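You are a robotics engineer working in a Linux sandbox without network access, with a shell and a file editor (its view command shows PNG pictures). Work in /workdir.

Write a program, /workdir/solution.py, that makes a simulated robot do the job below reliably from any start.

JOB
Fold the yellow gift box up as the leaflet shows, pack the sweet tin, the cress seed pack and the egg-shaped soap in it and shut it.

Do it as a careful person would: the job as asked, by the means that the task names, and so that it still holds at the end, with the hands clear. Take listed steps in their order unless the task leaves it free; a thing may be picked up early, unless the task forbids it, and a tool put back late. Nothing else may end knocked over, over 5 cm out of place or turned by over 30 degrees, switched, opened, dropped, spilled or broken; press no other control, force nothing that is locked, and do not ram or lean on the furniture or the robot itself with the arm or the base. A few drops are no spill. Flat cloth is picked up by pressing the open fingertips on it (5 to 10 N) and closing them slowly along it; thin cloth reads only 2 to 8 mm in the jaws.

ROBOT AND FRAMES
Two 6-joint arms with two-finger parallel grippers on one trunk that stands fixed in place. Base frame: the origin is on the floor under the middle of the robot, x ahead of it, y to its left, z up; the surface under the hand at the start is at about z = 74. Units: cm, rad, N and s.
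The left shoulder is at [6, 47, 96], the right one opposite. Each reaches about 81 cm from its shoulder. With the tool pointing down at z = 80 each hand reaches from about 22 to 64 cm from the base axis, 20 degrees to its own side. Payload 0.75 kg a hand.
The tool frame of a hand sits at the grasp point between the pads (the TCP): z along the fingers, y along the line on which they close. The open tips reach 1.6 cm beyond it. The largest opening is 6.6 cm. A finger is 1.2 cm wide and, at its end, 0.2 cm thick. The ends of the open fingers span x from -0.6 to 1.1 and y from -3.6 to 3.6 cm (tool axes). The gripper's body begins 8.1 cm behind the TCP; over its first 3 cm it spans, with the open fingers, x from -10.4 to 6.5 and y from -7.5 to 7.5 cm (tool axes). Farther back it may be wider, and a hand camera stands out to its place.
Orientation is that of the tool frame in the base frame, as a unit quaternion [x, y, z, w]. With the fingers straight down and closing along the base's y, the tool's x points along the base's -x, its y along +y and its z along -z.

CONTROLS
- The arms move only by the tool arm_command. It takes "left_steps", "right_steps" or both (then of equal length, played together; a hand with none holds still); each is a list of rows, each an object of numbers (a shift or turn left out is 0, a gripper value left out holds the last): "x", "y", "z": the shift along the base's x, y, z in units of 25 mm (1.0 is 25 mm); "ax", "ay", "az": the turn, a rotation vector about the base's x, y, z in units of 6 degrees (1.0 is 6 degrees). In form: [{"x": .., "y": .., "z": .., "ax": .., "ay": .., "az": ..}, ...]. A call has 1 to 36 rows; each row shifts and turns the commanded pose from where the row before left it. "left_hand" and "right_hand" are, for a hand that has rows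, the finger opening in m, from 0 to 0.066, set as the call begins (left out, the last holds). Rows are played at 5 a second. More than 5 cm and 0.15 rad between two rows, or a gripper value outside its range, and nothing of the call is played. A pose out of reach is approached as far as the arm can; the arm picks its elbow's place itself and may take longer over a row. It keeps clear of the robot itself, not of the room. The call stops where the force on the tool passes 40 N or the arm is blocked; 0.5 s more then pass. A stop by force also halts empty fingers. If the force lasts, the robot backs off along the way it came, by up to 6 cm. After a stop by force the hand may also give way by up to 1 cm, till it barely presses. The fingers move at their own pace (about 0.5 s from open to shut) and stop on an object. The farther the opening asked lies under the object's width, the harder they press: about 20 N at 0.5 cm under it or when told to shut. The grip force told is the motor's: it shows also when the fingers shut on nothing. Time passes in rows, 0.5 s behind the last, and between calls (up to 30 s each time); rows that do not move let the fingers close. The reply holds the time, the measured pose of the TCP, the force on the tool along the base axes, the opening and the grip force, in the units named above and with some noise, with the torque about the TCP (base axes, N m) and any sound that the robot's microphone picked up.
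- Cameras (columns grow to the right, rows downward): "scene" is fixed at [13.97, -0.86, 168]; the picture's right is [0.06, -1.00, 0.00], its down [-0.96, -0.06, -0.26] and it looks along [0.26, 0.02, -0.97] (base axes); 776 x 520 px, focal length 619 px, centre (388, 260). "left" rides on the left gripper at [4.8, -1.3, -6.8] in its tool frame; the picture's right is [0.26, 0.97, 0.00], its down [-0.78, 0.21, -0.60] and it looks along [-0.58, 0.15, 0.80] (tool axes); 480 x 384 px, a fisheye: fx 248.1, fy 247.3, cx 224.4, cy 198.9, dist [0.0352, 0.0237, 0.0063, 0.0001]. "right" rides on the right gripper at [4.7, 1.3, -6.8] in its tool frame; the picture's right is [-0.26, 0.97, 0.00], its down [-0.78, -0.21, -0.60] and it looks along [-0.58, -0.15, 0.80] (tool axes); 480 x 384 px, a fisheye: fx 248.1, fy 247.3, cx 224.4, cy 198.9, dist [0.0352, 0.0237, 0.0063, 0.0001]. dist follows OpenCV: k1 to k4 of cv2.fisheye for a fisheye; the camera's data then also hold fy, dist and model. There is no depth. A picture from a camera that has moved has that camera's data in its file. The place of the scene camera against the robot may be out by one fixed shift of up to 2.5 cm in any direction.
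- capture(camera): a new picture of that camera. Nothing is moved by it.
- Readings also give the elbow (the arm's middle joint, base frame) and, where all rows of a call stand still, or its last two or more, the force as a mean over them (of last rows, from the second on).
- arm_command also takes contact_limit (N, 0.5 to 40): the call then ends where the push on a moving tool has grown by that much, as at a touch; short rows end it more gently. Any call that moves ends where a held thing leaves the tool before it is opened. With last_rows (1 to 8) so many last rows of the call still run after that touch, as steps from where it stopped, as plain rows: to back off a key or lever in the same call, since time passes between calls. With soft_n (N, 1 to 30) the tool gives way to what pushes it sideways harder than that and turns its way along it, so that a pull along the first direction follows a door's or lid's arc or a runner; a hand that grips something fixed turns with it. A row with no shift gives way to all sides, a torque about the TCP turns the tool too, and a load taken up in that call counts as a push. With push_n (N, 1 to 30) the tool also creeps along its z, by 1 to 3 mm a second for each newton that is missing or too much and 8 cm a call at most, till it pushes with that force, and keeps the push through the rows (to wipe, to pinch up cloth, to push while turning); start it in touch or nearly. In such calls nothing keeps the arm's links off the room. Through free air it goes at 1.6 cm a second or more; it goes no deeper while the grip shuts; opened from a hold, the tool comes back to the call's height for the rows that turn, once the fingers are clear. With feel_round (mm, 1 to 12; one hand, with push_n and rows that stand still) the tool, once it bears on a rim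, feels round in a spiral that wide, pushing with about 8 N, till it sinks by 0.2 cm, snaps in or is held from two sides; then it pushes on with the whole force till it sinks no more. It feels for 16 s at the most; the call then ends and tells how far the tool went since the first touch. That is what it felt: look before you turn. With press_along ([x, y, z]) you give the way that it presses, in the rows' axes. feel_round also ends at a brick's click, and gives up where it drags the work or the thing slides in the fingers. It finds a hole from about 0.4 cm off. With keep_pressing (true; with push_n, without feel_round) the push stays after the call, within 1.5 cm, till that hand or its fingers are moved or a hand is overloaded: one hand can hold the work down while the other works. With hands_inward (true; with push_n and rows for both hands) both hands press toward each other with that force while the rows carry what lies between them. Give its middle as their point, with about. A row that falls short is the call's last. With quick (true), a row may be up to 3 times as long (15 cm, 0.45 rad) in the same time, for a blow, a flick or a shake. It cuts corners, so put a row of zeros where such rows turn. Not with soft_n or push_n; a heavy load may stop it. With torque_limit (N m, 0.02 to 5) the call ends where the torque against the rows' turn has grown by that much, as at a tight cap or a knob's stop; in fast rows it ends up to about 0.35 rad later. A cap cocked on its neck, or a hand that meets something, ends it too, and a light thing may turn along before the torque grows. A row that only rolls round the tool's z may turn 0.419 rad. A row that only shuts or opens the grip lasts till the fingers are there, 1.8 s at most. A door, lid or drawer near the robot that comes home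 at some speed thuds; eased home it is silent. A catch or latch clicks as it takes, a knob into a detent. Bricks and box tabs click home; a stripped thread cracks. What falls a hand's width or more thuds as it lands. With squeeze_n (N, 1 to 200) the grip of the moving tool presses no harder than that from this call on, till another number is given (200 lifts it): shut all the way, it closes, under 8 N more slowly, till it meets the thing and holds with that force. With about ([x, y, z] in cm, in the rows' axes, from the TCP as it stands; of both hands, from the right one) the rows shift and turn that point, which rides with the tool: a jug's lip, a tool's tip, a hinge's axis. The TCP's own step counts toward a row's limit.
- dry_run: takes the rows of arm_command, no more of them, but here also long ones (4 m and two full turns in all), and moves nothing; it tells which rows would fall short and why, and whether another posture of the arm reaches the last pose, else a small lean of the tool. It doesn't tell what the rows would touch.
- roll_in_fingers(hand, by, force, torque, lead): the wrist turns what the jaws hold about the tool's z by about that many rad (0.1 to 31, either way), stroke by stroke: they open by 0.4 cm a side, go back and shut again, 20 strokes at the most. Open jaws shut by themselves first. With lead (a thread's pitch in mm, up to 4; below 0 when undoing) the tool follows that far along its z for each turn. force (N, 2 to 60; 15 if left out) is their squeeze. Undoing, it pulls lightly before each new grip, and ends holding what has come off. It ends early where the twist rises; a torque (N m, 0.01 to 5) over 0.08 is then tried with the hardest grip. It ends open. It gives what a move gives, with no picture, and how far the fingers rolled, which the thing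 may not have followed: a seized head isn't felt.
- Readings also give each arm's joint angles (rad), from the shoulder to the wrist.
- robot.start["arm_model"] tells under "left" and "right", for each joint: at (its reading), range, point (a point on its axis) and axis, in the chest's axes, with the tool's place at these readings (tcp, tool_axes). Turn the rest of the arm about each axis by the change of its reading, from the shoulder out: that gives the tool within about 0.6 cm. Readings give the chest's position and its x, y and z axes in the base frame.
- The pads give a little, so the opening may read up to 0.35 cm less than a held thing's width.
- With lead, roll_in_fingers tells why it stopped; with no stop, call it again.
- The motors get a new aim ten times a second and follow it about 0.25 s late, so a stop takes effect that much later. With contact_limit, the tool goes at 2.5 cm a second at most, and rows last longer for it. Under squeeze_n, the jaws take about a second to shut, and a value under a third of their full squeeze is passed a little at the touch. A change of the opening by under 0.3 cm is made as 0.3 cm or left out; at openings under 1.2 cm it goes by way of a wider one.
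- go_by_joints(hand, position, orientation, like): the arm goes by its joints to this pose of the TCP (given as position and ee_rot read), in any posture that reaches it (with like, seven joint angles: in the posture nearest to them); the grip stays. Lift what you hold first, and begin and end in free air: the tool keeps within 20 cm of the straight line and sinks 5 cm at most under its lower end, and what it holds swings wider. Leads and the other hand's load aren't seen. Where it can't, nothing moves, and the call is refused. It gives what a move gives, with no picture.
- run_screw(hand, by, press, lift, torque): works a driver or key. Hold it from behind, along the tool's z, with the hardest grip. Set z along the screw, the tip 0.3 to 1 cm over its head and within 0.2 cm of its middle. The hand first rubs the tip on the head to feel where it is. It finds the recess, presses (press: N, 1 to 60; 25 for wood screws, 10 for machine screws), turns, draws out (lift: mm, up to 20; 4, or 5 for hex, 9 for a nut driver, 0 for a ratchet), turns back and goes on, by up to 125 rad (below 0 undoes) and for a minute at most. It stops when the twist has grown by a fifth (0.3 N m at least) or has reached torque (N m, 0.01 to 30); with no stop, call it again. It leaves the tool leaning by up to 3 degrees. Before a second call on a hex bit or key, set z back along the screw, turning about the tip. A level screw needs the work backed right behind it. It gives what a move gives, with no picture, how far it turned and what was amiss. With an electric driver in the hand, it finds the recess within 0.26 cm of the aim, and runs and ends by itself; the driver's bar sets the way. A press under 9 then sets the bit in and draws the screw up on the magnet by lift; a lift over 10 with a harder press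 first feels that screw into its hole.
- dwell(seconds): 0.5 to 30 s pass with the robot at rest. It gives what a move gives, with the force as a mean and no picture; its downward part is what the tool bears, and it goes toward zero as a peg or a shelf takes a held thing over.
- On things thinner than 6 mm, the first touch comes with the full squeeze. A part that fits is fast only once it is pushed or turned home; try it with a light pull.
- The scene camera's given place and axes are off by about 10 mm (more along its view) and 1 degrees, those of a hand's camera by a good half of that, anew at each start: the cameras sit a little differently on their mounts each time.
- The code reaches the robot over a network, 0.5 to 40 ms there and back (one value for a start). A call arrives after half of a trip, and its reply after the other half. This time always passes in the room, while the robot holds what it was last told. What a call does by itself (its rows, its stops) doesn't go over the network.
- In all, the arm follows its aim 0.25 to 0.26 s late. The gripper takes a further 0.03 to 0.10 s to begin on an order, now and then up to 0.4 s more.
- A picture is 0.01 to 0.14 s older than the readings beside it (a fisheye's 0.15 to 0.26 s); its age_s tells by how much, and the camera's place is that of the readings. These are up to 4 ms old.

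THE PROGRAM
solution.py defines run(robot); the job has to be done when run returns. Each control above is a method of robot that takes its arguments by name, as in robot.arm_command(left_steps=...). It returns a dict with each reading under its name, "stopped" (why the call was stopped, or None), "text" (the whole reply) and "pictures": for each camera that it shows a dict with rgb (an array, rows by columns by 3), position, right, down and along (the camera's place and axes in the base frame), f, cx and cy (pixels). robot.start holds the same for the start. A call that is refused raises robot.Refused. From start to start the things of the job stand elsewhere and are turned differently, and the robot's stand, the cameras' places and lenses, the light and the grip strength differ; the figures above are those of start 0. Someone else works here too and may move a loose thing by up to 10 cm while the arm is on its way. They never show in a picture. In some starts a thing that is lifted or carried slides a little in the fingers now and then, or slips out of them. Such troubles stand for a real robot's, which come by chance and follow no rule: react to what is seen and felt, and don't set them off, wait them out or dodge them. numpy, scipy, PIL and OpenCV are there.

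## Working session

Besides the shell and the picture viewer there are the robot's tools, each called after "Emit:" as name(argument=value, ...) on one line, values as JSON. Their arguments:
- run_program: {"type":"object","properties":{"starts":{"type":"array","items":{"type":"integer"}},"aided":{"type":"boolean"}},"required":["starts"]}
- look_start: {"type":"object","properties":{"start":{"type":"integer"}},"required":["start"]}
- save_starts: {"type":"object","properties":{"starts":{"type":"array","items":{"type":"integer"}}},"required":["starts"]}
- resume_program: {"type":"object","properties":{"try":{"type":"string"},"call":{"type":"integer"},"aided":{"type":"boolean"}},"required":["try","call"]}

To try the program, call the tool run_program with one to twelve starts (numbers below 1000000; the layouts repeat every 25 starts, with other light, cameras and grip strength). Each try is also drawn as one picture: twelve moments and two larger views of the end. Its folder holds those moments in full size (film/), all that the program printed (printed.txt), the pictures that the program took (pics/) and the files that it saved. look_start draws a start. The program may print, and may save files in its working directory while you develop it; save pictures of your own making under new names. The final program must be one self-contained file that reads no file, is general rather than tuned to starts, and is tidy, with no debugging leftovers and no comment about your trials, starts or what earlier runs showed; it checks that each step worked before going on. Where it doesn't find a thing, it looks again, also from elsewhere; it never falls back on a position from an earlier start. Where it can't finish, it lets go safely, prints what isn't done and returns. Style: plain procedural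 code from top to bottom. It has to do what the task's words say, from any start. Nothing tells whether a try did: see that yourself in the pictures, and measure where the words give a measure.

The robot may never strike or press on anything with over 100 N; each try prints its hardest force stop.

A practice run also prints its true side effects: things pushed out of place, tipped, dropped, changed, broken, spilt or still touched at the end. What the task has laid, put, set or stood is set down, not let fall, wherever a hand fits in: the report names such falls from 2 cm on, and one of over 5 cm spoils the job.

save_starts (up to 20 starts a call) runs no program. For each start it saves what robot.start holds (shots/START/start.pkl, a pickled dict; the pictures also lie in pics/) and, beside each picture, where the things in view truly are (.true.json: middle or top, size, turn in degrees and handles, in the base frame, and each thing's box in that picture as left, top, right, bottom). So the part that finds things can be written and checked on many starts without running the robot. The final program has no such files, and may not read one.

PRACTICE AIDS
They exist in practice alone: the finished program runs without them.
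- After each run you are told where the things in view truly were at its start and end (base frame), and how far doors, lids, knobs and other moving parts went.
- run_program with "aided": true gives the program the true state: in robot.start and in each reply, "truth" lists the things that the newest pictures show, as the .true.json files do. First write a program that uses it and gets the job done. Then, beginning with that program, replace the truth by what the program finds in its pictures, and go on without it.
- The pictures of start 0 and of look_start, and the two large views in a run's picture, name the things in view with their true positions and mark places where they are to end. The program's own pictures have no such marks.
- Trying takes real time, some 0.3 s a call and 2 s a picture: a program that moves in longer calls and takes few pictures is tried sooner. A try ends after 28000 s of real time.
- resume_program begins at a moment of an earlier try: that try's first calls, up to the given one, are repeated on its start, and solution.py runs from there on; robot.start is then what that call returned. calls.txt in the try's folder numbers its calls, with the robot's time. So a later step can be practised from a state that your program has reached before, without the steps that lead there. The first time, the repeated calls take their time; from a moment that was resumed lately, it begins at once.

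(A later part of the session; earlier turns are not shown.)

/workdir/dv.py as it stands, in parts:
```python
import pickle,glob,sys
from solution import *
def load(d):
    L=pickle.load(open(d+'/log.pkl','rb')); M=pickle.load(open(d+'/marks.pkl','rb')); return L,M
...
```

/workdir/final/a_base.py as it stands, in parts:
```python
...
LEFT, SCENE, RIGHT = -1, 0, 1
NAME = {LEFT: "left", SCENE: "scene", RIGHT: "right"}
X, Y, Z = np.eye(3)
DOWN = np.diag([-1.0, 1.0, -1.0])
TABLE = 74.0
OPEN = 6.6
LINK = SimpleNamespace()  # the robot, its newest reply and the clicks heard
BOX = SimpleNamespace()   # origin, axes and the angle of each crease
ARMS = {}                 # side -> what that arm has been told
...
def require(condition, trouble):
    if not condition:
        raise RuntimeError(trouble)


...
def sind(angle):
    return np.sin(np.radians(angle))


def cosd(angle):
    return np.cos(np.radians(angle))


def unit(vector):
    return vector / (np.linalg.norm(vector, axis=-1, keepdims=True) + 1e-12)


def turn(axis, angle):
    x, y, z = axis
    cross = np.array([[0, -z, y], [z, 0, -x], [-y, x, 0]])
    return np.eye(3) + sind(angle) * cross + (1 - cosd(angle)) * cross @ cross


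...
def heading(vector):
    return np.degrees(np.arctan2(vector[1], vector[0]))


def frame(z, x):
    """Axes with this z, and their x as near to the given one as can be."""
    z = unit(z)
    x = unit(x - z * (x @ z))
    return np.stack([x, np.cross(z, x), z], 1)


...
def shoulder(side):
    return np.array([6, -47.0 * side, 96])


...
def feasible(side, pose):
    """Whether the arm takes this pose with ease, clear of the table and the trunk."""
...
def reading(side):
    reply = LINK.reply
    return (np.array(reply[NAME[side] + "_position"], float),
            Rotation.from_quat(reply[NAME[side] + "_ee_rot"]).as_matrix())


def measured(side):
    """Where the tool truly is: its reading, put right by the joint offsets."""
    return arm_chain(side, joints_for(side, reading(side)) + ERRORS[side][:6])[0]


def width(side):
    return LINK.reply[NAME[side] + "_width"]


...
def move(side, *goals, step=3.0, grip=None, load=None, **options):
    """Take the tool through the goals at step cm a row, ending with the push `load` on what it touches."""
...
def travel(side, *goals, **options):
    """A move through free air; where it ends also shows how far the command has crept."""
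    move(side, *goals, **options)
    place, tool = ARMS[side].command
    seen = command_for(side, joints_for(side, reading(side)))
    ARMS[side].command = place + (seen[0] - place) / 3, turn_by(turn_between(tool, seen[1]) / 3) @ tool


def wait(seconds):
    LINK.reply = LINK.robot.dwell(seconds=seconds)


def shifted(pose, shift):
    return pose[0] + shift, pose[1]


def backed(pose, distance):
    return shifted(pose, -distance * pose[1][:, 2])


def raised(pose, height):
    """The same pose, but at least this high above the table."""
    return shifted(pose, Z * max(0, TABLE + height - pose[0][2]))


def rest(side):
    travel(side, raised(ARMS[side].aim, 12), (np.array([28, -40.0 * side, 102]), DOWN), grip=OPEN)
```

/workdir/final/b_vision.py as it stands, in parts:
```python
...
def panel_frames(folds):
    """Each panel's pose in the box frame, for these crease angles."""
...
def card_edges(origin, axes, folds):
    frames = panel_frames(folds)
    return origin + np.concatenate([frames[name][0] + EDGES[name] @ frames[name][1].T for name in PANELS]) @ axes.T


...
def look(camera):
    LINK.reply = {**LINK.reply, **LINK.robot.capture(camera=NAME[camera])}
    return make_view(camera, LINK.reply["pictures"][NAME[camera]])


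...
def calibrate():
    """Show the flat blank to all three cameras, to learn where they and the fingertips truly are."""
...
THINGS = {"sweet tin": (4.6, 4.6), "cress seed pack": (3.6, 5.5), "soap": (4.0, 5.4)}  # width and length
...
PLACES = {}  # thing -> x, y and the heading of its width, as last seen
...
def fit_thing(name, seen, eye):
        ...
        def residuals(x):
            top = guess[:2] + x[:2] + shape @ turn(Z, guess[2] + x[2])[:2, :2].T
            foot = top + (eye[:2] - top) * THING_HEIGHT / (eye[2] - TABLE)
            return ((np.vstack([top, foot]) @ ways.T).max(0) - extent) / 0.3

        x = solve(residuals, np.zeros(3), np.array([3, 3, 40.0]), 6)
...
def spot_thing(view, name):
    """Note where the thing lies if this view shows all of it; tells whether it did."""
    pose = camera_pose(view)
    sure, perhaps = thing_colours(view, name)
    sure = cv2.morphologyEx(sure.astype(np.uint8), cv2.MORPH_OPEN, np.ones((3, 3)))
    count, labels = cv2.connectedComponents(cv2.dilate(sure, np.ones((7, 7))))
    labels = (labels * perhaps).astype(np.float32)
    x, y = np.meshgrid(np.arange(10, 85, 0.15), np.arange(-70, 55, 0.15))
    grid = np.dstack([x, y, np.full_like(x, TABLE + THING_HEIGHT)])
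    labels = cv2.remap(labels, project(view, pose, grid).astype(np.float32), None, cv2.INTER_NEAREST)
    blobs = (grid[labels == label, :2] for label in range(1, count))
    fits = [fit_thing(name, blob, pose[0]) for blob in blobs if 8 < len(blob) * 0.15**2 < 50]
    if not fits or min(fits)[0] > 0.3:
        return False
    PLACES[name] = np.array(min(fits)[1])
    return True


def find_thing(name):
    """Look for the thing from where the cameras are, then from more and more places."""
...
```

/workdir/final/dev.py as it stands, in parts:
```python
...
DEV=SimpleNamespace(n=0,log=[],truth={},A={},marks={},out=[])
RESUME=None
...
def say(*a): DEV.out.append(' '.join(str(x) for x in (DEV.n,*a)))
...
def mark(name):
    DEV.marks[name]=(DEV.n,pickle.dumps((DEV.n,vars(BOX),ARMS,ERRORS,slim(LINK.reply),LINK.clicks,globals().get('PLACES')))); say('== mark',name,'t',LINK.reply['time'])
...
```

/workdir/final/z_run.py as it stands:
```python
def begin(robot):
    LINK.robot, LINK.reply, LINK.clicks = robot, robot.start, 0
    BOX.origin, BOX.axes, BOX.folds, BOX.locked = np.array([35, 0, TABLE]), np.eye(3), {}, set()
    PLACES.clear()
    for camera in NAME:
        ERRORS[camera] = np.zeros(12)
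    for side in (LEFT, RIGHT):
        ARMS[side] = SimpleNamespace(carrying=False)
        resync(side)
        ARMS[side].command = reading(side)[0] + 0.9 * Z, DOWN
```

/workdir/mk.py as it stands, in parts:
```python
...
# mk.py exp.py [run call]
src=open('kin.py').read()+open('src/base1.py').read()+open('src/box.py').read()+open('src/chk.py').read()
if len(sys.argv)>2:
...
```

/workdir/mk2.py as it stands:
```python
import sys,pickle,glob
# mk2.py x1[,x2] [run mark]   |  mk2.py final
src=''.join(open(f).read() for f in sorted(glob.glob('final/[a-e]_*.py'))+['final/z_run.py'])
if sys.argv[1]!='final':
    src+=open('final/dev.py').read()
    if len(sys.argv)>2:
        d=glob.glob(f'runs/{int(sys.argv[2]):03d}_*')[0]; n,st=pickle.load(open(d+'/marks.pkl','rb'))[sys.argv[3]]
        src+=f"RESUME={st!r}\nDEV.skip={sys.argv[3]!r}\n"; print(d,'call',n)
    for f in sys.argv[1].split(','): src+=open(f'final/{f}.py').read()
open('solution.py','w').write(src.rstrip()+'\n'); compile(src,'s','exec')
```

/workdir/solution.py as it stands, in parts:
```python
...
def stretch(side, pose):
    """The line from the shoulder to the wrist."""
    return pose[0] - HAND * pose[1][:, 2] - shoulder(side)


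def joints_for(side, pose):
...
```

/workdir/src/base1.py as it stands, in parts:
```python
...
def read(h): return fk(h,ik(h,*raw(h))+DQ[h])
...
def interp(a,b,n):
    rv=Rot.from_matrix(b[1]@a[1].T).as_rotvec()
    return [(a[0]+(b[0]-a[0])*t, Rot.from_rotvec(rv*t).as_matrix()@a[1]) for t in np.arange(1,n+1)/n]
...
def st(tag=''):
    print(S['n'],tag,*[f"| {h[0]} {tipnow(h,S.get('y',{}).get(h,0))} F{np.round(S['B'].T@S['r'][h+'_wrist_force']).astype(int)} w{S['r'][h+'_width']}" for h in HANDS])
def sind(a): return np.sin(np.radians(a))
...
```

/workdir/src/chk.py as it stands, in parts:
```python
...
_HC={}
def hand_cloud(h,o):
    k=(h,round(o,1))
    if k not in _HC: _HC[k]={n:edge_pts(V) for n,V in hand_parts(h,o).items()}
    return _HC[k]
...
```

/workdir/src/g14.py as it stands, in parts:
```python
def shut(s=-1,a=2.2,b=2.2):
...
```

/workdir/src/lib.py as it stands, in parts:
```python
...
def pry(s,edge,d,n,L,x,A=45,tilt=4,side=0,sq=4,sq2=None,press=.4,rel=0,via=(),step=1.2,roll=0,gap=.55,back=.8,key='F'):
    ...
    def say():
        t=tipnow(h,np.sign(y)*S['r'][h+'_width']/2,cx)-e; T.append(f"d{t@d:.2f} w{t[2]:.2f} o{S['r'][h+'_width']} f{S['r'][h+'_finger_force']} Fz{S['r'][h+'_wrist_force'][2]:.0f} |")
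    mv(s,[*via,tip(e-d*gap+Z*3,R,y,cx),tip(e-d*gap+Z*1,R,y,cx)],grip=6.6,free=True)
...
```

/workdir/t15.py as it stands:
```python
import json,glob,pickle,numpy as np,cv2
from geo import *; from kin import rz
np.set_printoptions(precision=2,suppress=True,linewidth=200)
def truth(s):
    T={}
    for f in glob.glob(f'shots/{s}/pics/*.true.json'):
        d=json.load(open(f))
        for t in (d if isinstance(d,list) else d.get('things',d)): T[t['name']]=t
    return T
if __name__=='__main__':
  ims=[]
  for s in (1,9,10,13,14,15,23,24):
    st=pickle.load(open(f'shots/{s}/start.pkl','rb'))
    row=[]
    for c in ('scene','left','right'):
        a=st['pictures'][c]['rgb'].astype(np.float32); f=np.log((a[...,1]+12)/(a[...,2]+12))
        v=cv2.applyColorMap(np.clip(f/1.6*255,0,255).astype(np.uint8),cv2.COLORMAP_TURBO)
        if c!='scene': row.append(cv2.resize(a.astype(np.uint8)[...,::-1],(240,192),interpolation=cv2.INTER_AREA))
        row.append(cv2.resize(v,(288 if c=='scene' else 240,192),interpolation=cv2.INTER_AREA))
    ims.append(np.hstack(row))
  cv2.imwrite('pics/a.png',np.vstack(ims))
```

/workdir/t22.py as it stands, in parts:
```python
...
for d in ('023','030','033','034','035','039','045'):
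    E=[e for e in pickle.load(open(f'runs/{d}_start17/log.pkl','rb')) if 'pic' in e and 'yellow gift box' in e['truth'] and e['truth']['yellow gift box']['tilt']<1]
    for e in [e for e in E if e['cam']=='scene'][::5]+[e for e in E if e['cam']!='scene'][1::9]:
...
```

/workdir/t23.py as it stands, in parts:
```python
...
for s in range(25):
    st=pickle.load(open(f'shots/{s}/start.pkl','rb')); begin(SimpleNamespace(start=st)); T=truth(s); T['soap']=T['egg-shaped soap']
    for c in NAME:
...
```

```bash
cd /workdir && python - <<'E'
s=open('final/b_vision.py').read()
s=s.replace("""            return ((np.vstack([top, foot]) @ ways.T).max(0) - extent) / 0.3
""","""            beyond = (np.vstack([top, foot]) @ ways.T).max(0) - extent
            return (beyond - np.clip(beyond.mean(), -0.15, 0.2)) / 0.3
""").replace("min(fits)[0] > 0.3:","min(fits)[0] > 0.22:")
open('final/b_vision.py','w').write(s)
E
cat > final/c_fold.py <<'E'
# ---------------------------------------------------------------- poses at the box

CARD_WIDTHS = {1: (0.03, 0.24), 2: (0.24, 0.7), 3: (0.3, 1.1)}  # layers -> what the jaws read


def tip(place, tool, across=0):
    """The pose that puts the fingertips' middle, or the point this far across from it, at a place of the box frame."""
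    return BOX.origin + BOX.axes @ (place - tool @ [0.3, across, 1.6]), BOX.axes @ tool


def finger(tool, opening, toward):
    """How far across the fingertip that lies toward this direction is."""
    return opening / 2 * np.sign(tool[:, 1] @ toward)


def fingertips(side):
    place, tool = measured(side)
    return (place + tool @ [0.3, 0, 1.6] - BOX.origin) @ BOX.axes


def lean(side, tilt, back=0, camera=-Y):
    """A tool that leans out to this side and back toward the robot, its camera on the given side."""
    return frame(np.array([-side * sind(tilt) * cosd(back), sind(back), -cosd(tilt) * cosd(back)]), camera)


def from_side(side, tilt):
    """Jaws closing along v, the camera underneath."""
    return lean(side, tilt, camera=side * X)


def from_side_over(side, tilt):
    """Jaws closing along v, the camera on top."""
    return lean(side, tilt, camera=-side * X)


def stand_by(side):
    """Wait beside the box, with the hand's camera on it."""
    travel(side, *[tip((side * 25, -1, 15), from_side(side, 8))] * 3, grip=OPEN)


def pinch(side, layers=1):
    """Shut the jaws; tells whether they hold that much card."""
    move(side, *[ARMS[side].aim] * 3, grip=0, squeeze_n=200)
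    least, most = CARD_WIDTHS[layers]
    return least < width(side) < most


def unload(side):
    if ARMS[side].load.any():
        move(side, load=0)


def let_go(side, opening, distance=7):
    unload(side)
    pose = ARMS[side].aim
    move(side, pose, pose, backed(pose, distance), grip=opening)


def take_along(side, origin, axes):
    """The pose in which this hand has brought the box to a new place."""
    change = axes @ BOX.axes.T
    place, tool = ARMS[side].aim
    goal = origin + change @ (place - BOX.origin), change @ tool
    BOX.origin, BOX.axes = origin, axes
    return goal


def slide_box(holder, x, y, yaw):
    """Slide the held box to where the other hand works best, and hold it down there."""
    move(holder, take_along(holder, np.array([x, y, TABLE]), turn(Z, yaw)), step=1, load=0)
    move(holder, load=-6 * Z)
    stand_by(-holder)
    locate(-holder)


def rock_box(holder, angle, edge):
    """Tip the held box about the line u = holder * edge, so that its other side rises."""
    pivot, change = BOX.origin + holder * edge * BOX.axes[:, 0], turn(BOX.axes[:, 1], holder * angle)
    move(holder, take_along(holder, pivot + change @ (BOX.origin - pivot), change @ BOX.axes), step=0.6, load=0)


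def panel_grip(name, folds, place, slant):
    """A pinch from the right at this place of a panel, slanted within the panel's plane."""
    origin, axes = panel_frames(folds)[name]
    along = np.array([-cosd(slant), -sind(slant), 0])
    return tip(origin + axes @ [*place, 0], axes @ frame(along, np.cross(Z, along)))


# ---------------------------------------------------------------- folding

def press_blank(side, tilt):
    tool = from_side(side, tilt)
    travel(side, *[tip((side * 4, 3, height), tool) for height in (6, 1.2)], grip=OPEN)
    move(side, tip((side * 4, 3, 0.4), tool), step=0.4)
    move(side, load=-13 * Z)


def lift_off(side):
    unload(side)
    move(side, shifted(ARMS[side].aim, 3 * Z))
    stand_by(side)


def hold_blank():
    """Draw the blank to the middle, square to the robot, and hold it down with the left hand."""
    goal = np.array([28.5, -3, TABLE])
    for _ in range(6):
        stand_by(LEFT)
        stand_by(RIGHT)
        locate(LEFT, RIGHT)
        there = np.linalg.norm(BOX.origin - goal) < 2.5 and abs(heading(BOX.axes[:, 0]) + 88) < 7
        side = RIGHT if not there and BOX.origin[1] < goal[1] - 2 else LEFT
        press_blank(side, 38 if there else 22)
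        locate(-side)
        if np.linalg.norm(fingertips(side)[:2] - [side * 4, 3]) < 2:
            if there:
                return
            pose = take_along(side, goal, turn(Z, -88))
            move(side, pose, step=0.7, load=4 * unit(pose[0] - ARMS[side].aim[0]) - 10 * Z)
        lift_off(side)
    require(False, "the blank won't slide into place")


def pry_back_ear(squeeze, bite):
    """Catch the right back ear's edge with a closing fingertip and bend it up off the table."""
    tool = lean(RIGHT, 4)
    outer = finger(tool, OPEN, X)
    above, near, pressed, eased = (tip((13.42, 7.2, height), tool, outer) for height in (3, 1, -0.5, 0.1))
    travel(RIGHT, above, near, grip=OPEN)
    move(RIGHT, pressed, step=0.4)
    move(RIGHT, *[pressed] * 4, eased, step=0.062, grip=0, squeeze_n=squeeze)
    radius = 5.08 - bite
    move(RIGHT, *[tip((8.34 + radius * cosd(angle), 7.2, 0.1 + radius * sind(angle)), tool, outer)
                  for angle in np.linspace(0, 40, 7)])
    move(RIGHT, ARMS[RIGHT].aim, tip((15, 7.2, 4.5), tool, outer), tip((15, 7.2, 7), tool, outer), grip=OPEN)


def back_ear_grip(wall):
    ear = np.interp(wall, [0, 40, 75, 93], [52, 50, 18, -5])
    return panel_grip("right back ear", {"back": wall, "right back ear": ear}, (10, 7.2), 35)


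def grip_back_ear():
    for squeeze, bite in ((2, 0.6), (2, 1.0), (3, 0.6), (1.2, 0.8)) * 4:
        pry_back_ear(squeeze, bite)
        BOX.folds["right back ear"] = 10
        stand_by(RIGHT)
        locate(RIGHT)
        tool = BOX.axes.T @ back_ear_grip(0)[1]
        way_in = [tip((u, 7.2, w), tool, finger(tool, 3, -Z)) for u, w in ((14, 5), (14, 1.2), (13.8, 0.5), (10.7, 0.5))]
        travel(RIGHT, *way_in[:2], grip=3, squeeze_n=200)
        move(RIGHT, *way_in[2:], step=0.5)
        move(RIGHT, back_ear_grip(0), grip=0)
        if pinch(RIGHT):
            return
        let_go(RIGHT, 3, 6)
    require(False, "the back ear won't lift off the table")


def raise_back_wall():
    """The right hand turns the wall up by its ear; the left takes it over and holds the box by it."""
    def wall_grip():
        return tip((-6.6, 5.11, 3.3), from_side(LEFT, 62))

    hold_blank()
    grip_back_ear()
    unload(LEFT)
    travel(LEFT, tip((-4, 3, 3), from_side(LEFT, 38)), tip((-11, 3, 7), from_side(LEFT, 38)),
           backed(wall_grip(), 10), grip=5)
    move(RIGHT, *map(back_ear_grip, np.linspace(0, 93, 16)), step=1)
    BOX.folds.update({"back": 92, "lid": 0, "right back ear": -5})
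    locate()
    move(LEFT, backed(wall_grip(), 8), wall_grip(), step=1.5)
    require(pinch(LEFT), "the left hand missed the back wall")
    let_go(RIGHT, 3)
    BOX.folds.update({"back": 90, "right back ear": 3})
    stand_by(RIGHT)
    locate(RIGHT)


def lift_front_wall():
    """Tip the box to get round the right front ear, and turn the wall up by it."""
    def ear_grip(wall, ear=None):
        ear = np.interp(wall, [0, 40, 70, 95], [38, 30, 5, -8]) if ear is None else ear
        return panel_grip("right front ear", {"front": wall, "right front ear": ear}, (10, -7.6), -23)

    for rock in (10, 12, 14):
        slide_box(LEFT, 39, 1, -78)
        rock_box(LEFT, rock, 15)
        travel(RIGHT, shifted(ear_grip(0), BOX.axes @ [7, 0, 4]), shifted(ear_grip(0), BOX.axes @ [4, 0, -0.3]), grip=OPEN)
        move(RIGHT, ear_grip(0), step=1)
        caught = pinch(RIGHT)
        if caught:
            move(RIGHT, *map(ear_grip, np.linspace(0, 100, 17)), step=1)
            move(RIGHT, ear_grip(100, 0), ear_grip(90, 0), ear_grip(80, 0))
            BOX.folds["front"] = 50
        let_go(RIGHT, 5, 6)
        rock_box(LEFT, -rock, 15)
        move(LEFT, load=-6 * Z)
        stand_by(RIGHT)
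        locate(RIGHT)
        if caught:
            return
    require(False, "the front ear can't be gripped")


def crease_front_wall():
    """Push the wall far over, so that it springs back to upright."""
    def pushing(angle):
        v, w = (-5.1 * cosd(angle), 5.1 * sind(angle) - 0.9) if angle < 90 else (-4.2 * cosd(angle), 4.2 * sind(angle))
        lead = np.interp(angle, [40, 90, 125, 150], [-0.6, 0.6, 0.9, 0])
        return tip((2.3, v - 5.11 + lead, w + 0.15), lean(RIGHT, 12, 14, camera=X))

    travel(RIGHT, shifted(pushing(35), 5 * Z), pushing(30), grip=0)
    move(RIGHT, *map(pushing, np.linspace(30, 147, 24)), step=1.5)
    move(RIGHT, *[pushing(152)] * 30, load=-26 * Z)
    require(1.2 < fingertips(RIGHT)[2] < 3, "the front wall didn't fold over")
    unload(RIGHT)
    move(RIGHT, *map(pushing, np.linspace(140, 50, 8)), shifted(pushing(50), 4 * Z))
    BOX.folds.update({"front": 88, "left front ear": -15, "right front ear": -15})
    stand_by(RIGHT)


def crease_flap(side, hinge, outward, inward, tool, start, radius, squeeze_at=0.0, opening=0):
    """Sweep a flap round its hinge with one finger, then squeeze it against the panel it hangs on."""
    pushing = finger(tool, 6, inward)

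    def sweeping(angle):
        return tip(hinge + (radius * cosd(angle) + 0.3 * sind(angle)) * outward
                   + (radius * sind(angle) - 0.3 * cosd(angle)) * inward, tool, pushing)

    travel(side, backed(sweeping(start), 6), sweeping(start), grip=6)
    move(side, *map(sweeping, np.linspace(start, 125, 16)), step=1)
    move(side, tip(hinge - 1.9 * outward + 0.11 * inward + squeeze_at, tool), step=0.6)
    move(side, *[ARMS[side].aim] * 3, grip=opening)
    caught = width(side) > CARD_WIDTHS[2][0]
    let_go(side, OPEN)
    return caught


def fold_ear(side, wall):
    name = f"{NAME[side]} {wall} ear"
    for _ in range(3):
        if wall == "back":
            caught = crease_flap(side, (side * 8.34, 5.11, 3.2), side * X, -Y, from_side(side, 64), -8, 3.6)
        else:
            caught = crease_flap(side, (side * 8.34, -5.11, 1.4), side * X, Y, from_side(side, 50), -35, 4.0, 0.4 * Z)
        if caught:
            BOX.folds[name] = 93
        stand_by(side)
        locate(side)
        if caught:
            return
    require(False, f"the {name} won't fold in")


def raise_side_wall(side):
    """Tip the box, slip the fingers under the flat side and swing it upright."""
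    rock, edge = (7, 15) if side == RIGHT else (9, 8.7)
    tool = lean(side, 49)

    def under(angle, opening):
        place = (side * (7.71 + 10.65 * cosd(angle)), -0.3, 10.65 * sind(angle) - 2.05)
        return tip(place, tool, finger(tool, opening, Z))

    rock_box(-side, rock, edge)
    travel(side, tip((side * 23, -0.3, 7), tool), tip((side * 21, -0.3, 1.3), tool), grip=0)
    move(side, tip((side * 17.9, -0.3, 1.3), tool), step=1)
    rock_box(-side, -rock, edge)
    move(-side, load=-15 * Z)
    move(side, *[under(angle, 0) for angle in (19, 26, 33)])
    move(side, *[under(angle, 5) for angle in (47, 47, 54, 61)], grip=5)
    move(side, *[on_lining(side, angle, 20, lean(side, tilt), 5)
                 for angle, tilt in ((60, 45), (70, 37), (80, 28), (90, 20))], step=1.5)


def on_lining(side, wall, bend, tool, opening, lead=0):
    """The inner fingertip on the lining, with the rim's two creases bent by this much in all."""
    own = NAME[side] + " "
    rim = min(0.7 * bend, 90)
    origin, axes = panel_frames({own + "wall": wall, own + "rim": rim, own + "lining": bend - rim})[own + "lining"]
    place = origin + axes @ [side * np.interp(bend, [20, 100, 180], [17.15, 18.05, 17.85]), -0.3, -0.1]
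    return tip(place - side * lead * X, tool, finger(tool, opening, Z - side * X))


def roll_side_wall(side):
    """Roll the lining down over the ears, and rock it until its tab clicks into the floor."""
    def rock(*tilts):
        for tilt in tilts:
            move(side, *[tip((side * 8.2, -0.3, 1.7), lean(side, tilt, 31))] * 2, grip=0)

    clicks = LINK.clicks
    move(side, *[on_lining(side, 90, bend, lean(side, np.interp(bend, [20, 50], [20, 12]), min(31, 0.8 * (bend - 20))), 5, 0.5)
                 for bend in np.linspace(20, 100, 13)], step=1.5)
    for bend, tilt in ((115, 8), (132, 4), (148, 0), (162, 0)):
        opening = 3.7 * sind(bend) + 0.6
        move(side, on_lining(side, 90, bend, lean(side, tilt, 31), opening), grip=opening, step=1)
    for _ in range(3):
        rock(0, 7, 14, 7, 0, -4, -8, -11, -14)
        if LINK.clicks == clicks:
            rock(-17, -20, -14)
        if LINK.clicks > clicks:
            break
    require(LINK.clicks > clicks, f"the {NAME[side]} wall's tab didn't click home")
    move(side, grip=3)
    move(side, tip((side * 8.3, -2.5, 7), lean(side, 0, 31)))
    for part in ("wall", "rim", "lining", "front ear", "back ear"):
        BOX.folds[f"{NAME[side]} {part}"] = 90
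        BOX.locked.add(f"{NAME[side]} {part}")
    stand_by(side)


def hold_right_wall():
    for _ in range(3):
        locate(RIGHT)
        grip = tip((8.3, -2.2, 3), lean(RIGHT, 0, 35))
        travel(RIGHT, backed(grip, 6), grip, grip=3.5)
        if pinch(RIGHT, 3):
            return
        let_go(RIGHT, 3.5)
        stand_by(RIGHT)
    require(False, "the right wall can't be gripped")


def fold_tray():
    raise_back_wall()
    lift_front_wall()
    crease_front_wall()
    fold_right_side()
    fold_left_side()


def fold_right_side():
    locate(RIGHT)
    fold_ear(RIGHT, "front")
    slide_box(LEFT, 38, 0, -87)
    fold_ear(RIGHT, "back")
    raise_side_wall(RIGHT)
    roll_side_wall(RIGHT)


def fold_left_side():
    hold_right_wall()
    let_go(LEFT, 5, 10)
    stand_by(LEFT)
    locate(LEFT)
    slide_box(RIGHT, 38, 1, -92)
    fold_ear(LEFT, "back")
    slide_box(RIGHT, 39, -1, -102)
    fold_ear(LEFT, "front")
    slide_box(RIGHT, 38, -3, -95)
    raise_side_wall(LEFT)
    roll_side_wall(LEFT)
    let_go(RIGHT, 3)
    stand_by(RIGHT)
    BOX.folds.update(front=89, back=90)
    BOX.locked.update(("front", "back"))


E
python - <<'E'
s=open('/workdir/final/c_fold.py').read()
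s=s.replace("""    rock_box(-side, rock, edge)
    travel(side, tip((side * 23, -0.3, 7), tool), tip((side * 21, -0.3, 1.3), tool), grip=0)
    move(side, tip((side * 17.9, -0.3, 1.3), tool), step=1)
""","""    way_in = [tip((side * u, -0.3, w), tool) for u, w in ((23, 7), (21, 1.3), (17.9, 1.3))]
    rock_box(-side, rock, edge)
    travel(side, *way_in[:2], grip=0)
    move(side, way_in[2], step=1)
""").replace("""    locate(RIGHT)
    fold_ear(RIGHT, "front")
    slide_box(LEFT, 38, 0, -87)
    fold_ear(RIGHT, "back")
""","""    locate(RIGHT)
    fold_ear(RIGHT, "back")
    fold_ear(RIGHT, "front")
    slide_box(LEFT, 38, 0, -85)
""")
open('/workdir/final/c_fold.py','w').write(s)
E
cat > final/d_pack.py <<'E'
# ---------------------------------------------------------------- the three things

def thing_grip(place, yaw, slope):
    """Level jaws round a thing on the table, closing along the heading yaw, the tool sloping across that."""
    tool = turn(Z, yaw - 90) @ turn(Y, -slope) @ DOWN
    return np.array([*place[:2], TABLE + 0.6]) - tool @ [0.3, 0, 1.4], tool


def plan_carry(side, name, goal, goal_yaws, slopes):
    """The easiest row of poses from a grip on the thing to the goal, or None."""
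    x, y, facing = PLACES[name]
    across, along = THINGS[name]
    others = [place[:2] for other, place in PLACES.items() if other != name]
    options = []
    for skew, slope in itertools.product(range(0, 360, 10), slopes):
        yaw, askew = facing + skew, abs((skew + 90) % 180 - 90) * (along > across)
        if askew <= 20 and feasible(side, thing_grip((x, y), yaw, slope)):
            fingers = [[x, y] + way * 3.8 * turn(Z, yaw)[:2, 0] for way in (1, -1)]
            crowded = sum(max(0, 4.5 - np.linalg.norm(place - other)) for place in fingers for other in others)
            options += [(2 * askew + 100 * crowded + 0.1 * abs(swing) + 15 * slopes.index(slope), yaw, swing, slope)
                        for goal_yaw in goal_yaws for swing in (goal_yaw - yaw) % 360 - np.array([0, 360])]
    for _, yaw, swing, slope in sorted(options):
        poses = [thing_grip(step[:2], step[2], slope) for step in np.linspace([x, y, yaw], [*goal[:2], yaw + swing], 13)]
        if all(feasible(side, pose) for pose in poses[::-1]):
            return poses
    return None


def pick_up(side, name, plan):
    """Grip the thing, after a last look from close by. Returns the poses to carry it along, or None."""
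    for _ in range(3):
        poses, expected = plan(), PLACES[name]
        if not poses:
            return None
        hover = backed(poses[0], 7)
        travel(side, raised(ARMS[side].aim, 9), raised(hover, 11), hover, hover, hover, grip=OPEN, squeeze_n=200)
        if not spot_thing(look(side), name):
            return None
        if np.linalg.norm(PLACES[name][:2] - expected[:2]) < 1.5:
            break
    poses = plan()
    if not poses:
        return None
    travel(side, backed(poses[0], 6))
    move(side, shifted(poses[0], 2.5 * Z), poses[0], step=1.2)
    if measured(side)[0][2] < poses[0][0][2] + 0.6:
        move(side, *[poses[0]] * 6, grip=0, squeeze_n=15)
        if -0.6 < width(side) - THINGS[name][0] < 0.7:
            ARMS[side].carrying = True
            return poses
    move(side, poses[0], poses[0], shifted(poses[0], 6 * Z), grip=OPEN)
    return None


def carry(side, *goals, **options):
    """Move with a thing in the jaws; tells whether it is still there."""
    if ARMS[side].carrying:
        move(side, *goals, **options)
    ARMS[side].carrying &= width(side) > 2.5
    return ARMS[side].carrying


def shift_plan(side, name, goal):
    return plan_carry(side, name, goal, range(0, 360, 15), (30, 40, 15, -30))


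def hand_over_place(name):
    """A place within both hands' reach that is neither on the box's floor nor near another thing."""
    places = [np.array([x, y, TABLE]) for x in range(33, 54) for y in range(-10, 11)]
    free = [place for place in places if (abs((place - BOX.origin) @ BOX.axes) > [12, 8.5, 1]).any()
            and all(np.linalg.norm(place[:2] - PLACES[other][:2]) > 9 for other in PLACES if other != name)]
    return min(free, key=lambda place: max(np.linalg.norm(place - shoulder(side)) for side in (LEFT, RIGHT)))


def set_aside(name):
    """Put a thing out of the way on the right, where the right hand can fetch it for packing."""
    spots = [np.array([x, y]) for y in (-46, -56) for x in (36, 45, 54)]
    for _ in range(8):
        find_thing(name)
        free = [spot for spot in spots
                if all(np.linalg.norm(spot - PLACES[other][:2]) > 7.5 for other in PLACES if other != name)]
        if min(np.linalg.norm(spot - PLACES[name][:2]) for spot in free) < 3:
            return
        side, goal = (RIGHT, free[0]) if shift_plan(RIGHT, name, free[0]) else (LEFT, hand_over_place(name))
        poses = pick_up(side, name, lambda: shift_plan(side, name, goal))
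        if poses and carry(side, *[shifted(pose, 2.8 * Z) for pose in poses], step=2.5):
            if carry(side, poses[-1], step=1):
                ARMS[side].carrying = False
                move(side, poses[-1], poses[-1], shifted(poses[-1], 5 * Z), grip=OPEN)
        rest(side)
    require(False, f"the {name} can't be set aside")


def in_box(name):
    u, v, _ = ([*PLACES[name][:2], TABLE] - BOX.origin) @ BOX.axes
    return abs(u) < 7 and abs(v) < 4


def pack(name, u, v, back, tilt):
    """Set a thing down on the box's floor at (u, v), the hand leaning clear of the lid and the side wall."""
    def plan():
        return plan_carry(RIGHT, name, tip((18, v - 3, 0), level)[0], [heading(BOX.axes[:, 0])], (-back,))

    level = lean(RIGHT, 0, back, camera=Y)
    tool = turn(Y, -tilt) @ level
    for _ in range(6):
        find_thing(name)
        locate(LEFT)
        if in_box(name):
            return
        if not plan():
            set_aside(name)
        poses = pick_up(RIGHT, name, plan)
        if poses and carry(RIGHT, *[shifted(pose, 2.8 * Z) for pose in poses], step=2.5):
            locate(LEFT)
            down = tip((u, v, 0.72 + abs(sind(tilt)) * THINGS[name][0] / 2), tool)
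            if (carry(RIGHT, tip((15, v - 3, 7.2), level), raised(backed(down, 5), 9), step=2.5)
                    and carry(RIGHT, backed(down, 2), down, step=1)):
                ARMS[RIGHT].carrying = False
                move(RIGHT, down, down, backed(down, 8), grip=width(RIGHT) + 0.7, step=1, squeeze_n=200)
        move(RIGHT, raised(ARMS[RIGHT].aim, 10))
        stand_by(RIGHT)
    require(False, f"the {name} can't be packed")


# ---------------------------------------------------------------- the lid

def fold_wing(side, height, radius):
    name, tool = NAME[side] + " wing", from_side_over(side, 65)
    for _ in range(3):
        caught = crease_flap(side, (side * 7.79, 5.11, height), side * X, -Y, tool, -15, radius)
        if caught:
            BOX.folds[name] = 92
        stand_by(side)
        if caught:
            return
        locate(side)
    require(False, f"the lid's {name} won't fold in")


def fold_lid_flaps():
    """The tuck flap is creased short of square, so that it springs against the front wall and keeps the lid shut."""
    for _ in range(3):
        locate(LEFT, RIGHT)
        grip = tip((-6.3, 5.11, 11.3), from_side_over(LEFT, 65))
        travel(LEFT, backed(grip, 12), grip, grip=5, step=2)
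        if pinch(LEFT):
            break
        let_go(LEFT, 5, 12)
        stand_by(LEFT)
    require(width(LEFT) < 1, "the lid can't be gripped")
    locate(RIGHT)
    tool = from_side(RIGHT, 20)
    travel(RIGHT, tip((20, 5, 24), tool))
    crease_flap(RIGHT, (1, 5.11, 15.25), Z, -Y, tool, -15, 3.6, opening=1.3)
    BOX.folds["tuck"] = 77
    travel(RIGHT, tip((20, 5, 21), tool))
    stand_by(RIGHT)
    locate(RIGHT)
    fold_wing(RIGHT, 11.5, 3.4)
    hold_right_wall()
    let_go(LEFT, 5, 8)
    fold_wing(LEFT, 9.8, 3.2)


def shut_lid():
    """Hold lid and tuck flap as a V in the left jaws, turn them down into the box and press the lid home."""
    tool = from_side(LEFT, 14)

    def on_lid(angle, opening, back):
        leaning = turn(X, back) @ tool
        place = (-0.5, 5.11 - 7.77 * sind(angle) + 0.12 * cosd(angle), 5.28 + 7.77 * cosd(angle) + 0.12 * sind(angle))
        return tip(place, leaning, finger(leaning, opening, Y))

    def span(tuck):
        return 4.4 * cosd(tuck / 2) + 0.15

    def vee(angle, tuck):
        return on_lid(angle, span(tuck), max(-12, tuck / 2 - 90 + angle))

    def sweeping(angle):
        place = (-0.5, 5.11 - 3.6 * sind(angle) + 0.3 * cosd(angle), 15.25 + 3.6 * cosd(angle) + 0.3 * sind(angle))
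        return tip(place, tool, finger(tool, 6, -Y))

    slide_box(RIGHT, 38, 7, -95)
    travel(LEFT, tip((-16, 3, 22), from_side(LEFT, 20)), backed(sweeping(60), 4), sweeping(60), grip=6)
    move(LEFT, *map(sweeping, np.linspace(60, 125, 6)), step=1)
    move(LEFT, vee(0, 138), step=0.6)
    move(LEFT, grip=span(138))
    let_go(RIGHT, 3, 6)
    move(RIGHT, tip((20, -7, 10), lean(RIGHT, 0, 35)))
    stand_by(RIGHT)
    move(LEFT, *[vee(angle, 138) for angle in np.linspace(10, 72, 7)], step=1)
    for tuck in (122, 108, 95):
        move(LEFT, vee(72, tuck), grip=span(tuck), step=1)
    move(LEFT, on_lid(74, 4, 10), grip=4)
    move(LEFT, on_lid(82, 4, 0), on_lid(90, 4, 0), step=0.6)
    move(LEFT, *[on_lid(90, 4, 0)] * 4, load=-8 * Z)
    lift_off(LEFT)
    BOX.folds.update(lid=90, tuck=90)


E
cat >> final/z_run.py <<'E'
def prepare():
    rest(LEFT)
    rest(RIGHT)
    calibrate()


def clear_table():
    for name in THINGS:
        find_thing(name)
    for name in sorted(THINGS, key=lambda name: PLACES[name][1]):
        set_aside(name)


def pack_all():
    pack("sweet tin", 4.1, 2.2, 30, 15)
    pack("cress seed pack", -4.7, 1.9, 30, -15)
    pack("soap", -0.1, -0.7, 13, 0)


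E
cat > final/x2.py <<'E'
SHORT={'front wall':'F','back wall':'B','lid':'lid','tuck flap':'tuck'}
def angles(): return {SHORT.get(n[16:]) or ''.join(w[0] for w in n[16:].split()):t['now'] for n,t in sorted(DEV.truth.items()) if 'now' in t}
def changed():
    A=angles(); s=' '.join(f'{k}={v:.0f}' for k,v in A.items() if abs(v-DEV.A.get(k,0))>2); DEV.A.update({k:v for k,v in A.items() if abs(v-DEV.A.get(k,0))>2}); return s
def caller(): return '<'.join(f.name for f in traceback.extract_stack()[-3:-5:-1] if f.name not in('main','<genexpr>'))
_loc,_pinch,_spot,_fb=locate,pinch,spot_thing,fit_box
def fit_box(*a): r=_fb(*a); DEV.fits.append(int(r[0])); return r
def locate(*h):
    DEV.fits=[]; o,y=BOX.origin,heading(BOX.axes[:,0]); r=_loc(*h); b=DEV.truth.get('yellow gift box'); y2=heading(BOX.axes[:,0])
    say(caller(),DEV.fits,'at',BOX.origin[:2].round(1),round(y2),'moved',np.r_[(BOX.origin-o)[:2],y2-y].round(1),*(('ERR',np.r_[BOX.origin[:2]-b['centre'][:2],y2-b['yaw']].round(1),'tilt',b['tilt'],changed()) if b else ())); return r
def pinch(side,layers=1): r=_pinch(side,layers); say('pinch',caller(),width(side)); return r
def spot_thing(v,name):
    r=_spot(v,name); t=DEV.truth.get('egg-shaped soap' if name=='soap' else name)
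    if r: say('spot',name[:5],NAME[v.camera],PLACES[name].round(1),*(('ERR',(PLACES[name][:2]-t['centre'][:2]).round(1)) if t else ()))
    elif 'pick_up' in caller(): say('no spot',name)
    return r
_lg=let_go
def let_go(side,*a):
    if 'crease_flap' in caller(): say('squeezed',width(side))
    _lg(side,*a)
STAGES=['prepare','clear_table','raise_back_wall','lift_front_wall','crease_front_wall','fold_right_side','fold_left_side','pack_all','fold_lid_flaps','shut_lid']
def main():
    try:
        for s in STAGES[STAGES.index(DEV.skip)+1 if RESUME else 0:]: globals()[s](); mark(s)
        wait(10)
    finally:
        for c in NAME: look(c)
        say('END',changed(),'widths',width(LEFT),width(RIGHT))
E
cat > mock2.py <<'E'
import sys,pickle,numpy as np, solution as M, kin, traceback
from scipy.spatial.transform import Rotation as Rot
from t15 import truth
G=dict(vars(kin)); G['HANDS']=('left','right'); exec(open('src/chk.py').read(),G)
N=M.NAME
def go(s):
    T=truth(s); T['soap']=T['egg-shaped soap']; opens={'left':6.6,'right':6.6}; P={n:np.array([*T[n]['centre'][:2],T[n]['yaw']+90*(n[0]=='c')]) for n in M.THINGS}; held={}; SEEN={}
    class R:
        Refused=KeyError
        def __init__(r): r.start=pickle.load(open(f'shots/{s}/start.pkl','rb')); r.n=0
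        def reply(r):
            o=dict(text='click',stopped=None,time=r.n)
            for k in (-1,1):
                p,Q=M.ARMS[k].aim; h=N[k]; w=max(opens[h],.08 if any(f.name=='pinch' for f in traceback.extract_stack()) and not any(f.name=='hold_right_wall' for f in traceback.extract_stack()) else .5)
                if opens[h]>1 and h in held: P[held.pop(h)]=np.array([*(p+Q@[.3,0,1.4])[:2],M.heading(Q[:,1])])
                for n in P:
                    if opens[h]==0 and np.linalg.norm(p-[*P[n][:2],75])<2.2: held[h]=n
                if h in held: w=M.THINGS[held[h]][0]
                o.update({h+'_position':p,h+'_ee_rot':Rot.from_matrix(Q).as_quat(),h+'_width':w,h+'_finger_force':1,h+'_wrist_force':[0,0,0]})
            return o
        def arm_command(r,**k):
            r.n+=1
            for h in opens:
                if h+'_hand' in k: opens[h]=k[h+'_hand']*100
            W=G['WORST']; E=M.card_edges(M.BOX.origin,M.BOX.axes,M.BOX.folds)[:,0]
            st=[f for f in traceback.extract_stack() if 'solution' in f.filename and f.name not in('move','call','main','run','carry')]; free=any(f.name=='travel' for f in st)
            for side,poses in ROWS:
                G['check'](poses,opens); p,Q=poses[N[side]]; Y=(E-p)@Q
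                if not any(f.name in('slide_box','rock_box') for f in st[-1:]):
                  for m,(_,eq) in G['hand_cloud'](N[side],opens[N[side]]).items():
                    d=round(float((Y@eq[:,:3].T+eq[:,3]).max(1).min()),1)
                    if d<.5 and m[0]!='f' or d<0 and free: W[m+'-card']=min(d,W.get(m+'-card',9))
            ROWS.clear(); W2={k:v for k,v in W.items() if not('reach' in k and v>2.5 or 'finger' in k and 'table' in k and v>-.6)}
            key='<'.join(f'{f.name}:{f.lineno}' for f in st[::-1] if f.name!='travel')
            if W2 and SEEN.get('last')!=W2: print(s,key[:60],W2)
            SEEN['last']=W2; W.clear(); return r.reply()
        def dwell(r,**k): return r.reply()
    def cal(): b=T['yellow gift box']; M.BOX.origin=np.array([*b['centre'][:2],74.]); M.BOX.axes=M.turn(M.Z,b['yaw'])
    def spot(v,n): M.PLACES[n]=P[n].copy(); return True
    M.calibrate=cal; M.look=lambda c:None; M.spot_thing=spot; M.locate=lambda *h,**k:dict(M.BOX.folds); M.crease_angle=lambda n,*a,**k:M.BOX.folds.get(n,0)
    r=R(); M.begin(r)
    try:
        for st in M.STAGES[:int(sys.argv[1])]: getattr(M,st)()
    except RuntimeError as e: print(s,'FAIL',e)
ROWS=[]; _row=M.row_to
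def row(side,pose,load): r=_row(side,pose,load); ROWS.append((side,{N[k]:M.ARMS[k].aim for k in(-1,1)})); return r
M.row_to=row
for s in sys.argv[2:]: go(int(s))
E
python mk2.py x2 && time python mock2.py 10 17
```

```text
17 grip_back_ear:759<raise_back_wall:773 {'r rail-table': 1.19}
17 grip_back_ear:760<raise_back_wall:773 {'r rail-table': 1.17}
17 crease_front_wall:821 {'r rail-trunk': 1.87}
17 crease_flap:839<fold_ear:852<fold_right_side:943 {'r cube-table': 1.22}
17 hold_right_wall:925<fold_left_side:951 {'finger1-card': -0.1}
17 crease_flap:839<fold_ear:852<fold_left_side:956 {'l cube-table': 1.22}
17 roll_side_wall:901<fold_left_side:961 {'hands': (0.9, 'rrail', 'lrail')}
17 roll_side_wall:905<fold_left_side:961 {'hands': (0.8, 'rrail', 'lrail')}
17 roll_side_wall:905<fold_left_side:961 {'hands': (0.7, 'lrail', 'rrail')}
17 roll_side_wall:905<fold_left_side:961 {'hands': (0.6, 'lrail', 'rrail')}
17 roll_side_wall:905<fold_left_side:961 {'hands': (1.0, 'lrail', 'rrail')}
17 rock:898<roll_side_wall:907<fold_left_side:961 {'hands': (1.5, 'rrail', 'lrail')}
17 rock:898<roll_side_wall:907<fold_left_side:961 {'hands': (1.9, 'lrail', 'rrail')}
17 rock:898<roll_side_wall:907<fold_left_side:961 {'hands': (1.5, 'rrail', 'lrail')}
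17 rock:898<roll_side_wall:907<fold_left_side:961 {'hands': (0.7, 'lrail', 'rrail')}
17 rock:898<roll_side_wall:907<fold_left_side:961 {'hands': (0.4, 'lrail', 'rrail')}
17 rock:898<roll_side_wall:907<fold_left_side:961 {'hands': (0.7, 'lrail', 'rrail')}
17 rock:898<roll_side_wall:907<fold_left_side:961 {'hands': (1.0, 'lrail', 'rrail')}
17 roll_side_wall:914<fold_left_side:961 {'hands': (-0.1, 'rrail', 'lrail')}
17 FAIL the sweet tin can't be packed
real	0m3.600s
user	0m3.696s
sys	0m0.052s
```

```bash
cd /workdir && python - <<'E'
s=open('final/c_fold.py').read()
s=s.replace("""    move(side, grip=3)
    move(side, tip((side * 8.3, -2.5, 7), lean(side, 0, 31)))
""","""    move(side, grip=3)
""").replace("""        BOX.locked.add(f"{NAME[side]} {part}")
    stand_by(side)
""","""        BOX.locked.add(f"{NAME[side]} {part}")


def leave_side_wall(side):
    move(side, tip((side * 8.4, -3, 7), lean(side, 0, 31)))
    stand_by(side)
""").replace("""    roll_side_wall(RIGHT)
""","""    roll_side_wall(RIGHT)
    leave_side_wall(RIGHT)
""").replace("""    let_go(RIGHT, 3)
    stand_by(RIGHT)
    BOX.folds.update(front""","""    let_go(RIGHT, 3)
    stand_by(RIGHT)
    leave_side_wall(LEFT)
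    BOX.folds.update(front""").replace("(8.3, -2.2, 3)","(8.3, -2.7, 3.4)")
open('final/c_fold.py','w').write(s)
E
python mk2.py x2; cat > t24.py <<'E'
from solution import *
BOX.origin=np.array([38,-3,74.]); BOX.axes=turn(Z,-95)
for u,v,b,t in ((4.1,2.2,30,15),(-4.7,1.9,30,-15),(0,-.7,13,0)):
    lv=lean(1,0,b,camera=Y)
    for p in (tip((18,v-3,.6),lv),tip((15,v-3,7),lv),tip((u,v,1),turn(Y,-t)@lv),tip((u,v,1),turn(Y,t)@lv)): print(feasible(1,p),joints_for(1,p),np.linalg.norm(stretch(1,p)).round(1),BOX.axes.T@p[1][:,2])
E
python t24.py; grep -n "turned((0,1,0)" src/*.py runs/037*/solution.py | cut -c1-200
```

```text
False [ 0.97  0.48  2.19 -1.19  0.49 -1.01] 33.0 [ 0.    0.5  -0.87]
True [ 1.01  0.35  2.08 -0.84  0.64 -1.37] 35.7 [ 0.    0.5  -0.87]
True [ 1.1   0.88  1.33 -0.67  1.07 -1.66] 51.2 [ 0.22  0.5  -0.84]
True [ 1.01  0.66  1.79 -1.03  0.41 -1.07] 42.4 [-0.22  0.5  -0.84]
False [ 0.98  0.48  2.19 -1.19  0.49 -1.  ] 32.9 [ 0.    0.5  -0.87]
True [ 1.02  0.35  2.08 -0.84  0.64 -1.36] 35.6 [ 0.    0.5  -0.87]
True [ 1.1   0.85  1.38 -0.74  0.6  -1.33] 50.3 [-0.22  0.5  -0.84]
False [ 1.16  1.22  0.61 -0.59  1.41 -1.84] 59.3 [ 0.22  0.5  -0.84]
False [ 0.89  0.44  2.13 -0.41  0.49 -1.8 ] 34.5 [ 0.    0.22 -0.97]
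True [ 0.94  0.32  2.   -0.3   0.72 -1.9 ] 37.5 [ 0.    0.22 -0.97]
True [ 1.04  0.83  1.3  -0.26  0.93 -1.87] 51.6 [ 0.    0.22 -0.97]
True [ 1.04  0.83  1.3  -0.26  0.93 -1.87] 51.6 [ 0.    0.22 -0.97]
src/g11.py:10:    R1=turned((0,1,0),-t,R0); g=tip((u,v,.8+abs(sind(t))*width/2),R1)
runs/037_start17/solution.py:443:    R1=turned((0,1,0),-t,R0); g=tip((u,v,.8+abs(sind(t))*width/2),R1)
```

```bash
cd /workdir && sed -i 's/tip((18, v - 3, 0), level)/tip((21, 5, 0), level)/' final/d_pack.py && python mk2.py x2 && python mock2.py 10 17 | tail -n +7; python mock2.py 3 $(seq 0 24) | grep -v "rail-table': 1.1" | cut -c1-150 | head -60
```

```text
17 roll_side_wall:901<fold_left_side:965 {'hands': (0.9, 'rrail', 'lrail')}
17 roll_side_wall:905<fold_left_side:965 {'hands': (0.8, 'rrail', 'lrail')}
17 roll_side_wall:905<fold_left_side:965 {'hands': (0.7, 'lrail', 'rrail')}
17 roll_side_wall:905<fold_left_side:965 {'hands': (0.6, 'lrail', 'rrail')}
17 roll_side_wall:905<fold_left_side:965 {'hands': (1.0, 'lrail', 'rrail')}
17 rock:898<roll_side_wall:907<fold_left_side:965 {'hands': (1.5, 'rrail', 'lrail')}
17 rock:898<roll_side_wall:907<fold_left_side:965 {'hands': (1.9, 'lrail', 'rrail')}
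17 rock:898<roll_side_wall:907<fold_left_side:965 {'hands': (1.5, 'rrail', 'lrail')}
17 rock:898<roll_side_wall:907<fold_left_side:965 {'hands': (0.8, 'rrail', 'lrail')}
17 rock:898<roll_side_wall:907<fold_left_side:965 {'hands': (1.0, 'lrail', 'rrail')}
17 rock:898<roll_side_wall:907<fold_left_side:965 {'hands': (1.3, 'lrail', 'rrail')}
17 rock:898<roll_side_wall:907<fold_left_side:965 {'hands': (1.5, 'lrail', 'rrail')}
17 let_go:663<let_go:1258<fold_left_side:966 {'hands': (1.0, 'lbody', 'rrail')}
17 stand_by:645<fold_left_side:967 {'hands': (1.4, 'lbody', 'rrail')}
17 pack:1090<pack_all:1201 {'rail-card': 0.2}
17 pack:1090<pack_all:1202 {'rail-card': 0.2}
17 stand_by:645<pack:1094<pack_all:1202 {'finger-1-card': -0.1}
17 stand_by:645<pack:1094<pack_all:1203 {'finger-1-card': -0.1}
17 hold_right_wall:928<fold_lid_flaps:1133 {'finger1-card': -0.2}
17 shut_lid:1168 {'rail-card': 0.1}
17 shut_lid:1169 {'rail-card': -1.2}
17 shut_lid:1170 {'rail-card': -0.9}
17 lift_off:707<shut_lid:1171 {'rail-card': -1.0}
17 stand_by:645<lift_off:708<shut_lid:1171 {'finger1-card': -1.5}
2 pick_up:1008<set_aside:1057<clear_table:1197 {'l reach': 2.42}
7 pick_up:1008<set_aside:1057<clear_table:1197 {'r reach': 1.68}
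7 pick_up:1016<set_aside:1057<clear_table:1197 {'r reach': 2.43}
8 lift_off:707<hold_blank:727<raise_back_wall:772 {'hands': (2.0, 'rfinger1', 'ld405')}
8 stand_by:645<lift_off:708<hold_blank:727<raise_back_wall:772 {'hands': (2.0, 'rd405', 'ld405')}
12 stand_by:645<hold_blank:715<raise_back_wall:772 {'l reach': -1.08}
12 stand_by:645<hold_blank:715<raise_back_wall:772 {'l reach': 1.82}
16 press_blank:700<hold_blank:720<raise_back_wall:772 {'l reach': 0.81, 'l q2': 0.02}
16 press_blank:701<hold_blank:720<raise_back_wall:772 {'l q2': 0.0, 'l reach': 0.94}
16 hold_blank:726<raise_back_wall:772 {'l q2': 0.07, 'l reach': 1.78}
18 FAIL the soap can't be set aside
19 rest:258<prepare:1188 {'l reach': 2.03}
20 FAIL the soap can't be set aside
```

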